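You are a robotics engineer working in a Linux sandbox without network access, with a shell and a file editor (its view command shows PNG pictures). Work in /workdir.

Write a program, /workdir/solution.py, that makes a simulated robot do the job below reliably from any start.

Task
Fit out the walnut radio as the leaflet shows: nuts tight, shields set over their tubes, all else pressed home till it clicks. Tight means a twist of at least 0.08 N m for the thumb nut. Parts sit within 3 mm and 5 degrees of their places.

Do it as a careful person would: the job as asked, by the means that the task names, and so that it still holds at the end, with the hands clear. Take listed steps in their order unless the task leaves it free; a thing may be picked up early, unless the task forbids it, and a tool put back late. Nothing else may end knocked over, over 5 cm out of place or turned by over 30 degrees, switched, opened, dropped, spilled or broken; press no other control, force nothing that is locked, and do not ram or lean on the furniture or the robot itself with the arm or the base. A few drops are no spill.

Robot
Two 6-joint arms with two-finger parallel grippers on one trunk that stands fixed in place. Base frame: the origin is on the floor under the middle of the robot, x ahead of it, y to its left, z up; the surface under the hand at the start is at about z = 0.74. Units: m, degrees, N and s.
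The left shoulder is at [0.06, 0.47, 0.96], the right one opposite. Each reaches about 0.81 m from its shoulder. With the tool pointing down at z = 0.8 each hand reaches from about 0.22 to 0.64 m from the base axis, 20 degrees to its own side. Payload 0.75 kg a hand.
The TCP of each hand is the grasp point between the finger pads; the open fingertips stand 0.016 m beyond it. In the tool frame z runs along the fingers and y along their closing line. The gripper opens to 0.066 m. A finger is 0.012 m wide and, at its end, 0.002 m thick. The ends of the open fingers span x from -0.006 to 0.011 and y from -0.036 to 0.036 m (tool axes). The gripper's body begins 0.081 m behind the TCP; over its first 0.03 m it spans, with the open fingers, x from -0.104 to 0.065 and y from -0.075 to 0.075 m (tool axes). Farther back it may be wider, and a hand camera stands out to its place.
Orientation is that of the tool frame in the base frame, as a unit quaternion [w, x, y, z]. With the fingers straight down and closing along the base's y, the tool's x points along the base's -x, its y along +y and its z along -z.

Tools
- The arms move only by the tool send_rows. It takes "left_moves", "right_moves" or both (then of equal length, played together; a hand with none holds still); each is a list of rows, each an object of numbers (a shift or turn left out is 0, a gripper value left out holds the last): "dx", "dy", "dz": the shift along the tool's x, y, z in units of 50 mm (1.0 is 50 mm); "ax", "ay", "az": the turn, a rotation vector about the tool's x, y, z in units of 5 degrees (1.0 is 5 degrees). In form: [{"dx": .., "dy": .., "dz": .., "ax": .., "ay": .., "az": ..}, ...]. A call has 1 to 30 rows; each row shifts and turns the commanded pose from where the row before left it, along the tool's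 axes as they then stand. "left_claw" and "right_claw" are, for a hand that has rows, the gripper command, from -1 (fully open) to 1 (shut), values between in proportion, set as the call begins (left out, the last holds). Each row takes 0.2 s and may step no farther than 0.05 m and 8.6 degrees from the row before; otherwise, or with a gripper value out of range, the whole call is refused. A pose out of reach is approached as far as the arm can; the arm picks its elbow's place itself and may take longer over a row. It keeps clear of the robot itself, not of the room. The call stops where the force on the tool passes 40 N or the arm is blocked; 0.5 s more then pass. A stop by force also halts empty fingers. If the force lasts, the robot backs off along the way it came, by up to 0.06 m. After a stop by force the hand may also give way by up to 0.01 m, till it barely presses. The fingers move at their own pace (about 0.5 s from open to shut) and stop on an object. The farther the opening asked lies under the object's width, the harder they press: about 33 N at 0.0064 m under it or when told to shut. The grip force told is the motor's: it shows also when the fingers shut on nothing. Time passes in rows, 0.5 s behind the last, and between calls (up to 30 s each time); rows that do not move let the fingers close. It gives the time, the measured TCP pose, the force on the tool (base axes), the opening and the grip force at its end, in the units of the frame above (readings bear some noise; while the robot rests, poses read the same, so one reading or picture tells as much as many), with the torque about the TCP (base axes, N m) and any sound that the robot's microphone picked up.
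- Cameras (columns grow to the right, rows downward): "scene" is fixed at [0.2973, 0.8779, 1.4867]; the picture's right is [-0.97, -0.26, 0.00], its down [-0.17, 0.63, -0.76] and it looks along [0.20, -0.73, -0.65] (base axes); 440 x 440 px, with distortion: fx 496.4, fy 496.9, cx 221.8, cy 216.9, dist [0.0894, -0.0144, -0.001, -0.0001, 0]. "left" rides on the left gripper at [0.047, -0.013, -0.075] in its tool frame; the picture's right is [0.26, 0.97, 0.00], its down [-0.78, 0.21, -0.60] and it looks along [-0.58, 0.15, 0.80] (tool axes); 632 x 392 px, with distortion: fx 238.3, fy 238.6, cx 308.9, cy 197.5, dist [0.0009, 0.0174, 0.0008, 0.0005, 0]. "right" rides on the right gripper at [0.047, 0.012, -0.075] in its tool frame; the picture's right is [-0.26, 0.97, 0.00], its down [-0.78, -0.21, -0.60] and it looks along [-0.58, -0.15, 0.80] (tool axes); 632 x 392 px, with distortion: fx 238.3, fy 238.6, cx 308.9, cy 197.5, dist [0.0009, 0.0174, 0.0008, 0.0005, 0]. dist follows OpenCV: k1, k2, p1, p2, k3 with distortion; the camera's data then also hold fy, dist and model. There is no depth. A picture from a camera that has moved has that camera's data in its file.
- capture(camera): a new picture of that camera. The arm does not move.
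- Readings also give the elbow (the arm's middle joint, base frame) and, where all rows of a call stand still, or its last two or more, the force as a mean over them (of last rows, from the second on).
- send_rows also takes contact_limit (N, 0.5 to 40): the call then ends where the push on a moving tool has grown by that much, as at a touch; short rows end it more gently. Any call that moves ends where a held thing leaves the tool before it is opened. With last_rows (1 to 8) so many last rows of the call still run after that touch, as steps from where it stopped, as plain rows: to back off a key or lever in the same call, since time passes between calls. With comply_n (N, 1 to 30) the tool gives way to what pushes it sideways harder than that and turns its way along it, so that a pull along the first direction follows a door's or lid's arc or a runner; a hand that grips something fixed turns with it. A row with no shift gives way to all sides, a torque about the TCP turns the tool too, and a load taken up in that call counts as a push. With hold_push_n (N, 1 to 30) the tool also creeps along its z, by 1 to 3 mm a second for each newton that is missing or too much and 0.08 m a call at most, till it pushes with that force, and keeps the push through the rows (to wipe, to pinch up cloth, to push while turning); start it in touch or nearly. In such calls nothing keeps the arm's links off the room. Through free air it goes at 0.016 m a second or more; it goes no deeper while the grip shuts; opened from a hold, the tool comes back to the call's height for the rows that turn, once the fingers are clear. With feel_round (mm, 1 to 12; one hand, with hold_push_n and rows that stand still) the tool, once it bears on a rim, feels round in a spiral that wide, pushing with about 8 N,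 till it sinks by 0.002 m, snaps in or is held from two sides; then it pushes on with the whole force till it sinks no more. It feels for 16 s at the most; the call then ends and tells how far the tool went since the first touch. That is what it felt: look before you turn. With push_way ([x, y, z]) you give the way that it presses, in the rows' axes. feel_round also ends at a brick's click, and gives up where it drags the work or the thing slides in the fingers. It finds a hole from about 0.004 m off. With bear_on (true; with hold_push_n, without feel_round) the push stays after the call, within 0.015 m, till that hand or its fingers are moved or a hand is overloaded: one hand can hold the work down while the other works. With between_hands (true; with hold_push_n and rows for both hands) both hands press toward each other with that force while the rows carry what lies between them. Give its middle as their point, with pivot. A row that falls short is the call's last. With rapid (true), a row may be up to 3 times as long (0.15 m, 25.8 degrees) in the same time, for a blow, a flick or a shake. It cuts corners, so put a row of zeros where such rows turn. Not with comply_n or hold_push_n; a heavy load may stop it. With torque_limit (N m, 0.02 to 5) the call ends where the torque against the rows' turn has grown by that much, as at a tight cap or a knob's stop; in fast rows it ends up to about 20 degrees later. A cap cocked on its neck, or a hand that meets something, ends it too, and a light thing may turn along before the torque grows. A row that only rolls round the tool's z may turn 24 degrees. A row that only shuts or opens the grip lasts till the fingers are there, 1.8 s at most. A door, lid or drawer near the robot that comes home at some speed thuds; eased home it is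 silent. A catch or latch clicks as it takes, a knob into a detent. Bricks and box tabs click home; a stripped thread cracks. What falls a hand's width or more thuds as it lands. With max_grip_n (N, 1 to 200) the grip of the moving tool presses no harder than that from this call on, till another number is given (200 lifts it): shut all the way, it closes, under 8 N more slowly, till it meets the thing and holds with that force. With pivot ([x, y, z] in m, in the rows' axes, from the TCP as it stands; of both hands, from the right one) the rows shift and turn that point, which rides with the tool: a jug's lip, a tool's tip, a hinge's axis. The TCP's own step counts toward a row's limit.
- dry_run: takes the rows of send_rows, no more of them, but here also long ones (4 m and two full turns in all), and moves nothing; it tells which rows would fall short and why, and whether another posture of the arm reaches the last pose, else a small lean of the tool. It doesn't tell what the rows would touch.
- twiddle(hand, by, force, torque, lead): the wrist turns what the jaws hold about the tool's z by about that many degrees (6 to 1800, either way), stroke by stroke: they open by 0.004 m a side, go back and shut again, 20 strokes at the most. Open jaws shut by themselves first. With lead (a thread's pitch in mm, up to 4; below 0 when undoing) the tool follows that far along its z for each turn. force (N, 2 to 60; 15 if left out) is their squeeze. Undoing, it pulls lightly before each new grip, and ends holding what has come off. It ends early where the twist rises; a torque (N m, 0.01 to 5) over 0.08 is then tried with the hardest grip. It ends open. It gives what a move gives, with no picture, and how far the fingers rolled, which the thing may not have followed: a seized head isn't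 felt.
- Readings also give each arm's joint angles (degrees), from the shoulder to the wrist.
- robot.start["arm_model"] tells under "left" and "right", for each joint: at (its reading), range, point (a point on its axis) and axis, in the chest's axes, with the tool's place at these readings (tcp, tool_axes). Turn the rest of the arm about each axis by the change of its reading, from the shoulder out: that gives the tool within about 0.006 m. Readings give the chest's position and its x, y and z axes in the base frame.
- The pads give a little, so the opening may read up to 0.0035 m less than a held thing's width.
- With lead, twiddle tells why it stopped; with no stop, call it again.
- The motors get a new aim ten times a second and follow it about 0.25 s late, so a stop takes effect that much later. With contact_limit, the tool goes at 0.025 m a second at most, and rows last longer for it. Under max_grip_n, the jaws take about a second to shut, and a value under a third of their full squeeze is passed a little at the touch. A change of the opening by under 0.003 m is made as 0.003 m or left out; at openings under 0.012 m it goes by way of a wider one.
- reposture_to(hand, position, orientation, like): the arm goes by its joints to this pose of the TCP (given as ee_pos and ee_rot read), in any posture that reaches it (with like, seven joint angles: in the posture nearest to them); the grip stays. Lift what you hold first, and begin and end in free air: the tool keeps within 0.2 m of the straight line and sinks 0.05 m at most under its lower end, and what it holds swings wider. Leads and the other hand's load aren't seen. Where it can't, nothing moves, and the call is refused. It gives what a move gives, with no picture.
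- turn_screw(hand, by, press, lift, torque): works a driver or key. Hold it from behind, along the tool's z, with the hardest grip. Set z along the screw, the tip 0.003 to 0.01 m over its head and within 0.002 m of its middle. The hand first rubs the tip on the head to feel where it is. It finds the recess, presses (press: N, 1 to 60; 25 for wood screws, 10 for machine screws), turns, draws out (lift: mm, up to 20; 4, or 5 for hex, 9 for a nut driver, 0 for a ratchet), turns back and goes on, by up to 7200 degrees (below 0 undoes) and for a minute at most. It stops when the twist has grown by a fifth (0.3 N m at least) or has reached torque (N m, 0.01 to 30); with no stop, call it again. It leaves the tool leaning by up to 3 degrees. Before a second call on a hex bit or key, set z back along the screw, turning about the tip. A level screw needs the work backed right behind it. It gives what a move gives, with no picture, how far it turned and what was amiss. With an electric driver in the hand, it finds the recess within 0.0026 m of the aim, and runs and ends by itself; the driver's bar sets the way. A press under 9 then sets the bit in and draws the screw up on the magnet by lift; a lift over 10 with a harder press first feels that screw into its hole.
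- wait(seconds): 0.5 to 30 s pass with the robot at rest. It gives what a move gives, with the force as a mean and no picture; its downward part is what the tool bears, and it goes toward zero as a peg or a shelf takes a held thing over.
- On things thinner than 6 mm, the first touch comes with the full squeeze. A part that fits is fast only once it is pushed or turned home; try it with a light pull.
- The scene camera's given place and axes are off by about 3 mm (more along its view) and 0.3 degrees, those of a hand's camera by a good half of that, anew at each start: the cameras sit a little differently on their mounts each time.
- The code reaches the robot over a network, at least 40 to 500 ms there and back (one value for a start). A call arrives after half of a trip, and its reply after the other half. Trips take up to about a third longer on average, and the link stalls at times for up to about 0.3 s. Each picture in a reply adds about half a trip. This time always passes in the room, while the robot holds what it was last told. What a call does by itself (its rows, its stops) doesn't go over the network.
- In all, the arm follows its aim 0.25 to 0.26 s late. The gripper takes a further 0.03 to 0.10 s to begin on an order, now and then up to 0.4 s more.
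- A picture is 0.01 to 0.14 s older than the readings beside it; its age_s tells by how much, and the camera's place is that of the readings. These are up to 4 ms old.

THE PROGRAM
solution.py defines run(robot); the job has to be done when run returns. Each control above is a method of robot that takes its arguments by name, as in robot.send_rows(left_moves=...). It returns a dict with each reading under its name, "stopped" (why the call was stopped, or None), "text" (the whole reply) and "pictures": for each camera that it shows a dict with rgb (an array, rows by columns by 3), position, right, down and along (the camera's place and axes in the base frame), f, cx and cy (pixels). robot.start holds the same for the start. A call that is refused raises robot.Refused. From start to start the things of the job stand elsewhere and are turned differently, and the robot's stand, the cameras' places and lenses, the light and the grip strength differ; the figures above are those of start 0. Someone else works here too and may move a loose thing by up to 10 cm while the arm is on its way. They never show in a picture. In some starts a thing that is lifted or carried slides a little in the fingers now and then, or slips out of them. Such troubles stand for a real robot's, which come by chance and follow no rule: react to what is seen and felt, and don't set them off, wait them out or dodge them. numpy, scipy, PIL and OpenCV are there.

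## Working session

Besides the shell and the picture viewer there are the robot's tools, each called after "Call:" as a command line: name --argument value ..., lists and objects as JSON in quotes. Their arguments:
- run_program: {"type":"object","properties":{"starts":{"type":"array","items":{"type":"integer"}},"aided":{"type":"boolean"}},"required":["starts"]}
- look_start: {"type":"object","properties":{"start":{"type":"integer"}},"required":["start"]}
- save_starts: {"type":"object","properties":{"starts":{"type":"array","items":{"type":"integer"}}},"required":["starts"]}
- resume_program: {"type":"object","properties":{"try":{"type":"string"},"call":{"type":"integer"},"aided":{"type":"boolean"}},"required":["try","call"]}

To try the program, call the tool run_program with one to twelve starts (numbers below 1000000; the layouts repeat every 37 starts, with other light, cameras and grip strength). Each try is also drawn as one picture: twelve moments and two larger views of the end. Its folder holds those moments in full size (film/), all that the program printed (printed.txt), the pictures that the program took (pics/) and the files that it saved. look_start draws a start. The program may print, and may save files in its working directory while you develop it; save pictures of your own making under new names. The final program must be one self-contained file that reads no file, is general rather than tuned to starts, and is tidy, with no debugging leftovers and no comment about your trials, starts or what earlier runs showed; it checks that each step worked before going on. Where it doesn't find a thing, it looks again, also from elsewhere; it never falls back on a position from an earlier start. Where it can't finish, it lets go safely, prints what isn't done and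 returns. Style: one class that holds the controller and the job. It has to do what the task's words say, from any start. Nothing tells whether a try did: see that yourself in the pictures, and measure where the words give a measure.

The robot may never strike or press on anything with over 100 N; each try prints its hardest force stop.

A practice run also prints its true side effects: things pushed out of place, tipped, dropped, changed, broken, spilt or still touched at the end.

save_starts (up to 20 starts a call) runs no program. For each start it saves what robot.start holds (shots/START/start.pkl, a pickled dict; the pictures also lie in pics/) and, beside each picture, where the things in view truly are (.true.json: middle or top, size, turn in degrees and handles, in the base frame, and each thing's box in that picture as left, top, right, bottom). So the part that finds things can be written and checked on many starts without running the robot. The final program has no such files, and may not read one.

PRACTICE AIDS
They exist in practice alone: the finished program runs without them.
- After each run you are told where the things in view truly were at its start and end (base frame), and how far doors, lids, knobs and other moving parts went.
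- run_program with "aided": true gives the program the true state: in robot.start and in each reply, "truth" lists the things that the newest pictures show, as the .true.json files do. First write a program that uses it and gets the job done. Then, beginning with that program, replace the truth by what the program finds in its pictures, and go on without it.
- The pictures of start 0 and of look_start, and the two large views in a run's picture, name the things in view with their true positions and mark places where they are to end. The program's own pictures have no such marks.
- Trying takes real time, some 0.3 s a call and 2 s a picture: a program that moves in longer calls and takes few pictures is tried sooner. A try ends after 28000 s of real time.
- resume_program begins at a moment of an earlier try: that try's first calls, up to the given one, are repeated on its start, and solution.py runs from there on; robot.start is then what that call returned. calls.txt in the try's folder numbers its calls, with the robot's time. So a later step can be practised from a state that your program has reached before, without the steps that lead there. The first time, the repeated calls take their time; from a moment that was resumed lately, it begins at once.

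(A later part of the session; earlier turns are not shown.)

View /workdir/v/a.png

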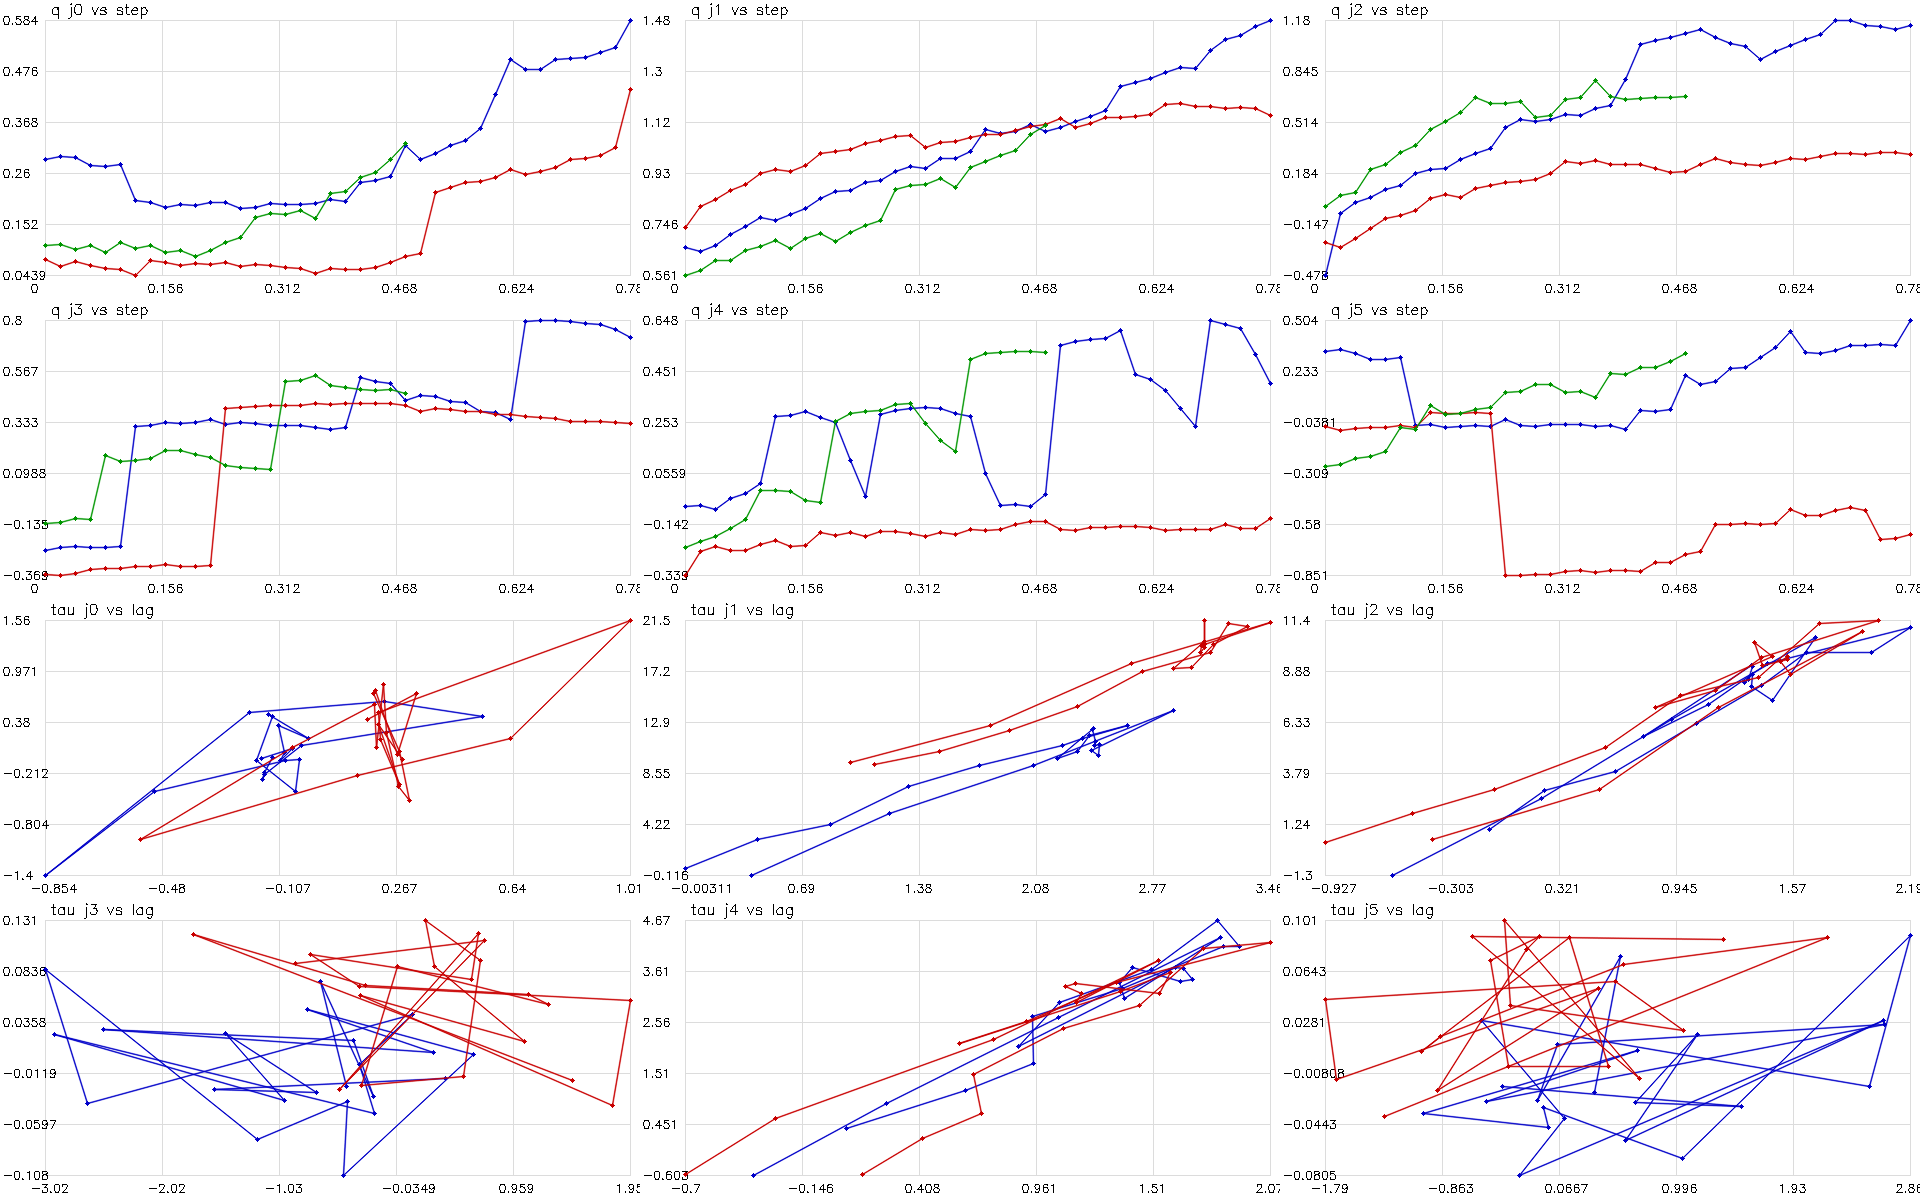

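```bash
cd /workdir; ls; cat mk.sh; wc -l src/* exp/*; cat src/a_head.py src/b_geo.py
```

```text
arm1.pkl
arm1.py
arm2.py
cal1.py
cal2.py
cal3.py
cal4.py
core.py
dv.py
exp
fing.py
geo.py
mk.sh
mont.py
o1.txt
o2.txt
ortho.py
pics
poses1.pkl
poses2.pkl
poses3.pkl
prof.py
prof2.py
rmont.py
runs
shots
solution.py
src
start0
t1.py
t2.py
t3.py
t4.py
v
vis.py
#!/bin/bash
cd /workdir; cat src/[a-y]_*.py > core.py
if [ -n "$1" ]; then cat core.py exp/dbg.py exp/$1.py > solution.py; fi
   50 src/a_head.py
   80 src/b_geo.py
  159 src/c_vis.py
   61 src/c_wshape.py
  218 src/d_cls.py
  120 exp/dbg.py
   24 exp/e1.py
   25 exp/e2.py
    9 exp/e3.py
   29 exp/e4.py
   15 exp/e5.py
   61 exp/k.py
   15 exp/kin.py
   43 exp/lib0.py
   46 exp/lib1.py
  955 total
"""Fits out the walnut radio in the order of its leaflet.

Each arm is calibrated against the radio's panel with its own camera. Every part is found
on the table, measured again in the fingers, steered over its place and pressed or screwed
home, and is looked at once more before the next one is fetched.
"""
from types import SimpleNamespace as Record

import cv2
import numpy as np
from scipy.spatial.transform import Rotation

HANDS = ("left", "right")
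MM, DEG = 1e-3, np.pi / 180
UP = np.array([0.0, 0.0, 1.0])
TABLE, PANEL = 0.740, 0.800

# The arm: link lengths, the limits that plans keep to and the joints' play (command less
# reading, after a move down and after a move up the joint's scale).
UPPER_ARM, FOREARM, HAND = np.hypot(0.3, 0.06), 0.3, 0.2
ELBOW_OFFSET = np.arctan2(0.06, 0.3)
JOINT_LOW = np.array([-120, -60, 30, -100, 15, -165]) * DEG
JOINT_HIGH = np.array([120, 66, 150, 100, 120, 165]) * DEG
PLAY = np.array([[-0.17, -1.5, -0.85, -0.25, -0.7, -0.2], [0.17, 0.3, 0.35, 0.25, 0.1, 0.2]]) * DEG
CAMERA_MOUNT = {"left": ((47.3, -12.7, -75.5), (-31.19, -23.92, 72.4)),
                "right": ((47.1, 12.7, -75.6), (-25.64, -33.38, 100.8))}
# Spread of one arm's errors: six joint offsets, the base's shift, the camera's shift and turn.
ARM_SPREAD = np.r_[np.array([0.5, 0.7, 0.8, 2.5, 2.0, 4.0]) * DEG, [3 * MM] * 3, [1.5 * MM] * 3, [0.25 * DEG] * 3]
VIEW_SPREAD = np.r_[[0.3 * MM] * 3, [0.07 * DEG] * 3]

# Two convex pieces of a finger in the tool frame (mm), y counted outward from its pad.
FINGER = (np.array([[6.5, 0, 16], [-2, 0, 16], [8, 1.5, 16], [-11, 0, -41], [-12.5, 0, -44], [20, 23, -37],
                    [0, 11, -40]]) * MM,
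          np.array([[25, 5.5, -49], [28, 28, -49], [11.5, 3.5, -25], [18, 25.5, -34.5], [-28, 6, -44],
                    [-20, 26, -60], [-16.5, 7.5, -76.5], [17.5, 27, -71.5]]) * MM)
FULL_OPENING = 0.066

# The panel (mm): x runs from its front to its back, y to the left, z up from its face.
PANEL_FRONT, PANEL_BACK, PANEL_SIDE = -104.5, 106.2, 159.6
STUDS = ((-2, -88), (-2, -138))
TUBE_SOCKETS = ((68, 122), (68, 60), (68, -2), (68, -64))
COIL_CUPS = {"red": (2, 92), "green": (2, 30), "yellow": (2, -32)}
DIAL_SHAFTS = ((-64, 115), (-64, 40))
KNOB_SHAFTS = ((-64, -45), (-64, -110))
DRIVER_CUP = (68, -125)
# Colour weights whose sum falls from the inside of an edge to its outside.
GREY, WOOD = np.ones(3) / 3, np.array([-1, 0, 0.5])
TINTS = {"red": np.array([1, -0.5, -0.2]), "green": np.array([-0.5, 1, 0]), "yellow": np.array([0.6, 0.6, -0.6])}
STEP, RIDGE, CONTRAST = range(3)


# ---------------------------------------------------------------- poses and the arm

def turn(vector):
    return cv2.Rodrigues(np.asarray(vector, float))[0]


def turn_of(rotation):
    return Rotation.from_matrix(rotation).as_rotvec()


def pose(position=(0, 0, 0), rotation=np.eye(3)):
    frame = np.eye(4)
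    frame[:3, :3], frame[:3, 3] = rotation, position
    return frame


def inverse(frame):
    return pose(-frame[:3, 3] @ frame[:3, :3], frame[:3, :3].T)


def carry(frame, points):
    return np.asarray(points) @ frame[:3, :3].T + frame[:3, 3]


def nudged(frame, twist):
    """The frame after a shift and a turn given in its own axes."""
    return frame @ pose(twist[:3], turn(twist[3:]))


def twist_between(a, b):
    step = inverse(a) @ b
    return np.r_[step[:3, 3], turn_of(step[:3, :3])]


def shifted(frame, shift):
    return pose(frame[:3, 3] + shift, frame[:3, :3])


def unit(vectors):
    return vectors / (np.linalg.norm(vectors, axis=-1, keepdims=True) + 1e-12)


def about_z(angle):
    c, s = np.cos(angle), np.sin(angle)
    return np.array([[c, -s, 0], [s, c, 0], [0, 0, 1.0]])


def about_y(angle):
    c, s = np.cos(angle), np.sin(angle)
    return np.array([[c, 0, s], [0, 1.0, 0], [-s, 0, c]])


def attitude(yaw, tilt):
    """Tool axes with a level closing line, the fingers leaning from straight down toward yaw."""
    return about_z(yaw) @ about_y(np.pi - tilt)


def forward(shoulder, q):
    """The tool's pose at these joint angles, with each joint's origin and axis."""
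    waist = about_z(q[0])
    elbow = shoulder + waist @ about_y(q[1] + ELBOW_OFFSET)[:, 2] * UPPER_ARM
    forearm = waist @ about_y(q[1] + q[2]) @ about_z(q[3])
    wrist = elbow + forearm[:, 2] * FOREARM
    tool = forearm @ about_y(q[4]) @ about_z(q[5])
    origins = np.array([shoulder, shoulder, elbow, wrist, wrist, wrist])
    axes = np.array([UP, waist[:, 1], waist[:, 1], forearm[:, 2], forearm[:, 1], tool[:, 2]])
    return pose(wrist + tool[:, 2] * HAND, tool), origins, axes


def joints_for(shoulder, tool):
    wrist = tool[:3, 3] - HAND * tool[:3, 2] - shoulder
    bend = np.arccos(np.clip((wrist @ wrist - UPPER_ARM ** 2 - FOREARM ** 2) / (2 * UPPER_ARM * FOREARM), -1, 1))
    waist = np.arctan2(wrist[1], wrist[0])
    lean = (np.arctan2(np.hypot(wrist[0], wrist[1]), wrist[2])
            - np.arctan2(FOREARM * np.sin(bend), UPPER_ARM + FOREARM * np.cos(bend)))
    rest = (about_z(waist) @ about_y(lean + bend)).T @ tool[:3, :3]
    return np.array([waist, lean - ELBOW_OFFSET, bend + ELBOW_OFFSET, np.arctan2(rest[1, 2], rest[0, 2]),
                     np.arccos(np.clip(rest[2, 2], -1, 1)), np.arctan2(rest[2, 1], -rest[2, 0])])
```

```bash
cd /workdir; cat src/c_vis.py src/c_wshape.py
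```

```text
# ---------------------------------------------------------------- pictures and edges

def pixels(view, points):
    """Where points given in the camera's frame lie in its picture."""
    depth = np.maximum(points[..., 2], 4 * MM)
    x, y = np.clip(points[..., 0] / depth, -9, 9), np.clip(points[..., 1] / depth, -9, 9)
    k1, k2, p1, p2 = view.dist[:4]
    r2 = np.minimum(x * x + y * y, 2.6)
    gain = 1 + k1 * r2 + k2 * r2 * r2 + 2 * p1 * y + 2 * p2 * x
    return np.stack([x * gain + p2 * r2, y * gain + p1 * r2], -1) * view.focal + view.centre


def sample(image, spots, how=cv2.INTER_CUBIC):
    flat = spots.reshape(-1, 2).astype(np.float32)
    grid = np.resize(flat, (len(flat) // 1000 + 1, 1000, 2))
    values = cv2.remap(image, grid, None, how, borderMode=cv2.BORDER_REPLICATE)
    return values.reshape(-1, *image.shape[2:])[:len(flat)].reshape(spots.shape[:-1] + image.shape[2:])


def in_sight(view, points, cover):
    """Which points (camera frame) lie inside the picture and outside the covered pixels."""
    spots = pixels(view, points)
    inside = (points[..., 2] > 0.02) & (spots > 3).all(-1) & (spots < np.array(cover.shape[::-1]) - 4).all(-1)
    return inside & (sample(cover, spots, cv2.INTER_NEAREST) == 0)


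def paint_hull(view, cover, points, margin):
    """Covers the outline of a convex body given in the camera's frame."""
    if points[:, 2].max() > 0.01:
        hull = cv2.convexHull(np.round(pixels(view, points)).astype(np.int32))
        cv2.fillConvexPoly(cover, hull, 1)
        cv2.polylines(cover, [hull], True, 1, 2 * margin)


def edge_set(points, tangents, outward, weights=GREY, mode=CONTRAST):
    """One row for each edge point: place, direction, outward side, colour weights, mode."""
    count = len(points)
    return np.hstack([np.broadcast_to(column, (count, 3)) for column in (points, tangents, outward, weights)]
                     + [np.full((count, 1), mode)])


def ring(centre, radius, count, weights=GREY, mode=CONTRAST):
    """The edge points of a level circle given in mm."""
    angles = np.arange(count) * 2 * np.pi / count
    outward = np.c_[np.cos(angles), np.sin(angles), np.zeros(count)]
    return edge_set((np.array(centre) + radius * outward) * MM, np.cross(UP, outward), outward, weights, mode)


def find_edges(view, frame, edges, reach):
    """Looks across each edge for its place in the picture; frame takes the model to the camera."""
    here = carry(frame, edges[:, :3])
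    spots = pixels(view, here)
    along = unit(pixels(view, here + 1e-4 * edges[:, 3:6] @ frame[:3, :3].T) - spots)
    across = along[:, ::-1] * [-1, 1]
    side = ((pixels(view, here + 1e-4 * edges[:, 6:9] @ frame[:3, :3].T) - spots) * across).sum(1)
    across *= np.where(side < 0, -1, 1)[:, None]
    offsets = np.arange(-reach - 2.5, reach + 2.6, 0.5)
    line = spots[:, None] + offsets[:, None] * across[:, None]
    colour = sum(sample(view.image, line + k * along[:, None]) for k in (-1, 0, 1)) / 3
    level = (colour * edges[:, None, 9:12]).sum(2)
    strength = np.choose(edges[:, 12:].astype(int), [
        level[:, 3:-5] - level[:, 5:-3],
        level[:, 4:-4] - (level[:, :-8] + level[:, 8:]) / 2,
        np.sqrt(((colour[:, 3:-5] - colour[:, 5:-3]) ** 2).mean(2))])
    offsets = offsets[5:-5]
    before, middle, after = strength[:, :-2], strength[:, 1:-1], strength[:, 2:]
    peaks = np.where((middle >= before) & (middle > after) & (middle > 3), middle, 0)
    best = np.arange(len(edges)), (np.sqrt(peaks) * np.exp(-0.5 * (offsets / reach) ** 2)).argmax(1)
    bend = np.minimum(before[best] - 2 * middle[best] + after[best], -1e-6)
    offset = offsets[best[1]] + 0.25 * np.clip((before[best] - after[best]) / bend, -2, 2)
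    return spots + offset[:, None] * across, across, np.minimum(peaks[best] / 15, 1)


def fit_edges(view, prior, spread, outline, cover, reaches, start=None):
    """Fits a model's pose in the camera's frame to the picture's edges, under a Gaussian prior.

    outline gives the edges that can be seen from an eye in the model's frame. The result's
    share is the part of those edges that was found where the fitted pose puts them.
    """
    frame = prior if start is None else start
    stiffness = np.linalg.inv(spread)
    for reach in reaches:
        edges = outline(inverse(frame)[:3, 3])
        edges = edges[in_sight(view, carry(frame, edges[:, :3]), cover)]
        if len(edges) < 15:
            return Record(frame=prior, spread=spread, share=0.0, count=0)
        found, across, trust = find_edges(view, frame, edges, reach)
        for _ in range(3):
            here = carry(frame, edges[:, :3])
            miss = ((pixels(view, here) - found) * across).sum(1)
            slope = across * view.focal / here[:, 2:]
            slope = np.c_[slope, -(slope * here[:, :2]).sum(1) / here[:, 2]] @ frame[:3, :3]
            jacobian = np.c_[slope, np.cross(edges[:, :3], slope)]
            weight = trust / (1 + (4 * miss / reach) ** 2) / max(0.7, reach / 4) ** 2
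            information = jacobian.T @ (jacobian * weight[:, None]) + stiffness
            pull = jacobian.T @ (weight * miss) + stiffness @ twist_between(prior, frame)
            frame = nudged(frame, -np.linalg.solve(information, pull))
    hits = (np.abs(miss) < 0.8) & (trust > 0)
    return Record(frame=frame, spread=np.linalg.inv(information), share=hits.mean(), count=hits.sum())


def panel_model():
    """The edges on the radio's panel, and its cups as (x, y, inner radius, outer radius, height)."""
    edges = [ring((*at, 0), 29.7, 60, GREY, RIDGE) for at in DIAL_SHAFTS]
    edges += [ring((*at, 0), 16.66, 40, GREY, RIDGE) for at in KNOB_SHAFTS]
    edges += [ring((*at, 7.1), 7.05, 24, GREY, STEP) for at in STUDS]
    edges += [ring((*at, 0), 28.25, 60, GREY, STEP) for at in TUBE_SOCKETS[:2]]
    for at in TUBE_SOCKETS[2:]:
        edges += [ring((*at, 15.3), 19.3, 40, GREY, STEP), ring((*at, 15.3), 14.7, 40, -GREY, STEP)]
    for name, at in COIL_CUPS.items():
        edges += [ring((*at, 0), 27.3, 60, TINTS[name], STEP), ring((*at, 0), 20.6, 40, -TINTS[name], STEP),
                  ring((*at, 0), 16.8, 40, TINTS[name], STEP), ring((*at, 10.8), 16.7, 40, TINTS[name], STEP)]
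    edges += [ring((*DRIVER_CUP, 9.1), 27.9, 60, 2 * GREY, STEP), ring((*DRIVER_CUP, 9.1), 24.4, 60, -2 * GREY, STEP)]
    for x, weights in ((PANEL_FRONT, WOOD), (PANEL_BACK, -GREY)):
        edges.append(edge_set(np.linspace((x, -150, 0), (x, 150, 0), 50) * MM, (0, 1, 0), (x, 0, 0), weights, STEP))
    for y in (-PANEL_SIDE, PANEL_SIDE):
        edges.append(edge_set(np.linspace((-100, y, 0), (100, y, 0), 40) * MM, (1, 0, 0), (0, y, 0), WOOD, STEP))
    edges = np.vstack(edges)
    edges[:, 6:9] = unit(edges[:, 6:9])
    cups = [(*at, 15.4, 20.3, 15.1) for at in TUBE_SOCKETS] + [(*at, 17.1, 20.3, 10.6) for at in COIL_CUPS.values()]
    return edges, np.array(cups + [(*DRIVER_CUP, 24.4, 27.9, 8.8)]) * MM


def behind_cups(points, eye, cups):
    """Which points the cups' walls hide from the eye."""
    way = (eye - points)[:, None]
    start = points[:, None, :2] - cups[:, :2]
    first = np.clip((MM - points[:, None, 2]) / way[..., 2], 0, 1)
    last = np.clip((cups[:, 4] - points[:, None, 2]) / way[..., 2], 0, 1)
    nearest = np.clip(-(start * way[..., :2]).sum(2) / (way[..., :2] ** 2).sum(2), first, last)
    radii = [np.linalg.norm(start + t[..., None] * way[..., :2], axis=2) for t in (nearest, first, last)]
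    return ((last > first + 1e-6) & (radii[0] < cups[:, 3]) & (np.maximum(radii[1], radii[2]) > cups[:, 2])).any(1)


def panel_pattern(yaw, pitch):
    """The panel's colours as seen from straight above, one pixel to each pitch (mm); rows run along x."""
    x, y = np.mgrid[-150:151:pitch, -200:201:pitch]
    x, y = x * np.cos(yaw) + y * np.sin(yaw), y * np.cos(yaw) - x * np.sin(yaw)
    pattern = np.full(x.shape + (3,), 25, np.float32)
    pattern[(np.abs(x) > PANEL_BACK) | (np.abs(y) > PANEL_SIDE)] = 80, 60, 45
    marks = [(at, 28.7, 30.7, 110) for at in DIAL_SHAFTS] + [(at, 15.7, 17.7, 110) for at in KNOB_SHAFTS]
    marks += [(at, 0, 28, 130) for at in TUBE_SOCKETS[:2]] + [(at, 0, 7, 130) for at in STUDS]
    for name, colour in (("red", (150, 20, 20)), ("green", (25, 90, 35)), ("yellow", (170, 120, 15))):
        marks += [(COIL_CUPS[name], 0, 16, colour), (COIL_CUPS[name], 21, 27, colour)]
    for (cx, cy), inner, outer, colour in marks:
        radius = np.hypot(x - cx, y - cy)
        pattern[(radius >= inner) & (radius < outer)] = colour
    return pattern


def blotches(image, seen):
    """The colours of a top view less their surroundings', with tint counting more than brightness."""
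    level = np.log(np.maximum(image, 0) + 20)
    level = (level - 0.75 * level.mean(2, keepdims=True)) * seen[..., None]
    near, far = (cv2.GaussianBlur(level, (0, 0), size) / (cv2.GaussianBlur(seen, (0, 0), size)[..., None] + 1e-3)
                 for size in (1.5, 8))
    return ((near - far) * seen[..., None]).astype(np.float32)


# ---------------------------------------------------------------- the parts' shapes

def make_shape(stations):
    """A body swept by circles. Each station (mm) is radius, height, 1 if its rim shows as an
    edge and, for a bent body, its offset along x and its axis's lean toward x in degrees."""
    table = np.array([tuple(station) + (0,) * (5 - len(station)) for station in stations], float)
    radius, lean = table[:, 0] * MM, table[:, 4] * DEG
    centre = np.c_[table[:, 3], np.zeros(len(table)), table[:, 1]] * MM
    axis = np.c_[np.sin(lean), np.zeros(len(table)), np.cos(lean)]
    run, flare = np.linalg.norm(np.diff(centre, axis=0), axis=1), np.diff(radius)
    normal = unit(np.c_[run, -flare])
    walls, rims = [], []
    for k in np.flatnonzero(run > 0):
        count = int(np.hypot(run[k], flare[k]) / (2 * MM)) + 1
        for t in (np.arange(count) + 0.5) / count:
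            walls.append(np.r_[centre[k] + t * (centre[k + 1] - centre[k]), unit(centre[k + 1] - centre[k]),
                               radius[k] + t * flare[k], normal[k]])
    for k, faces in enumerate(zip(np.r_[[(0, -1)], normal], np.r_[normal, [(0, 1)]])):
        circle = ring((0, 0, 0), table[k, 0], int(2.5 * table[k, 0]) + 14)
        points, tangent, outward = (circle[:, c:c + 3] @ about_y(lean[k]).T for c in (0, 3, 6))
        sides = [radial * outward + axial * axis[k] for radial, axial in faces]
        rims.append(np.c_[edge_set(centre[k] + points, tangent, outward), sides[0], sides[1],
                          np.full(len(points), table[k, 2])])
    solid = run > 0
    cones = Record(start=centre[:-1][solid], axis=unit(np.diff(centre, axis=0))[solid], length=run[solid],
                   radius=radius[:-1][solid], flare=(flare / np.maximum(run, 1e-9))[solid])
    return Record(walls=np.array(walls), rims=np.vstack(rims), cones=cones,
                  height=centre[:, 2].max(), radius=radius.max())


def gap_to(shape, points):
    """About how far points lie outside a body; below zero inside it."""
    cones = shape.cones
    height = points @ cones.axis.T - (cones.start * cones.axis).sum(1)
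    squared = (points ** 2).sum(-1, keepdims=True) - 2 * points @ cones.start.T + (cones.start ** 2).sum(1)
    within = np.clip(height, 0, cones.length)
    beside = np.sqrt(np.maximum(squared - height ** 2, 0)) - cones.radius - cones.flare * within
    beside = np.where(within == height, beside / np.hypot(1, cones.flare), beside)
    return np.where((within == height), beside, np.hypot(np.maximum(beside, 0), height - within)).min(-1)


def outline_of(shape, eye):
    """The edges of a body that an eye sees: its contour and its marked rims."""
    centre, axis, (radius, radial, axial) = shape.walls[:, :3], shape.walls[:, 3:6], shape.walls[:, 6:].T
    height = ((eye - centre) * axis).sum(1)
    toward = eye - centre - height[:, None] * axis
    cosine = (radius - axial / radial * height) / np.linalg.norm(toward, axis=1)
    edges = []
    for side in (1, -1):
        sine = side * np.sqrt(np.maximum(1 - cosine ** 2, 0))
        out = cosine[:, None] * unit(toward) + sine[:, None] * np.cross(axis, unit(toward))
        edges.append(edge_set(centre + radius[:, None] * out, radial[:, None] * axis - axial[:, None] * out,
                              radial[:, None] * out + axial[:, None] * axis)[np.abs(cosine) < 1])
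    rims = shape.rims
    below, above = (((eye - rims[:, :3]) * rims[:, c:c + 3]).sum(1) > 0 for c in (13, 16))
    edges = np.vstack(edges + [rims[(below != above) | (below & (rims[:, 19] > 0)), :13]])
    steps = np.geomspace(1.5 * MM, 2.5 * shape.radius, 10)[:, None]
    rays = edges[:, None, :3] + steps * unit(eye - edges[:, :3])[:, None]
    return edges[gap_to(shape, rays).min(1) > -0.3 * MM]
```

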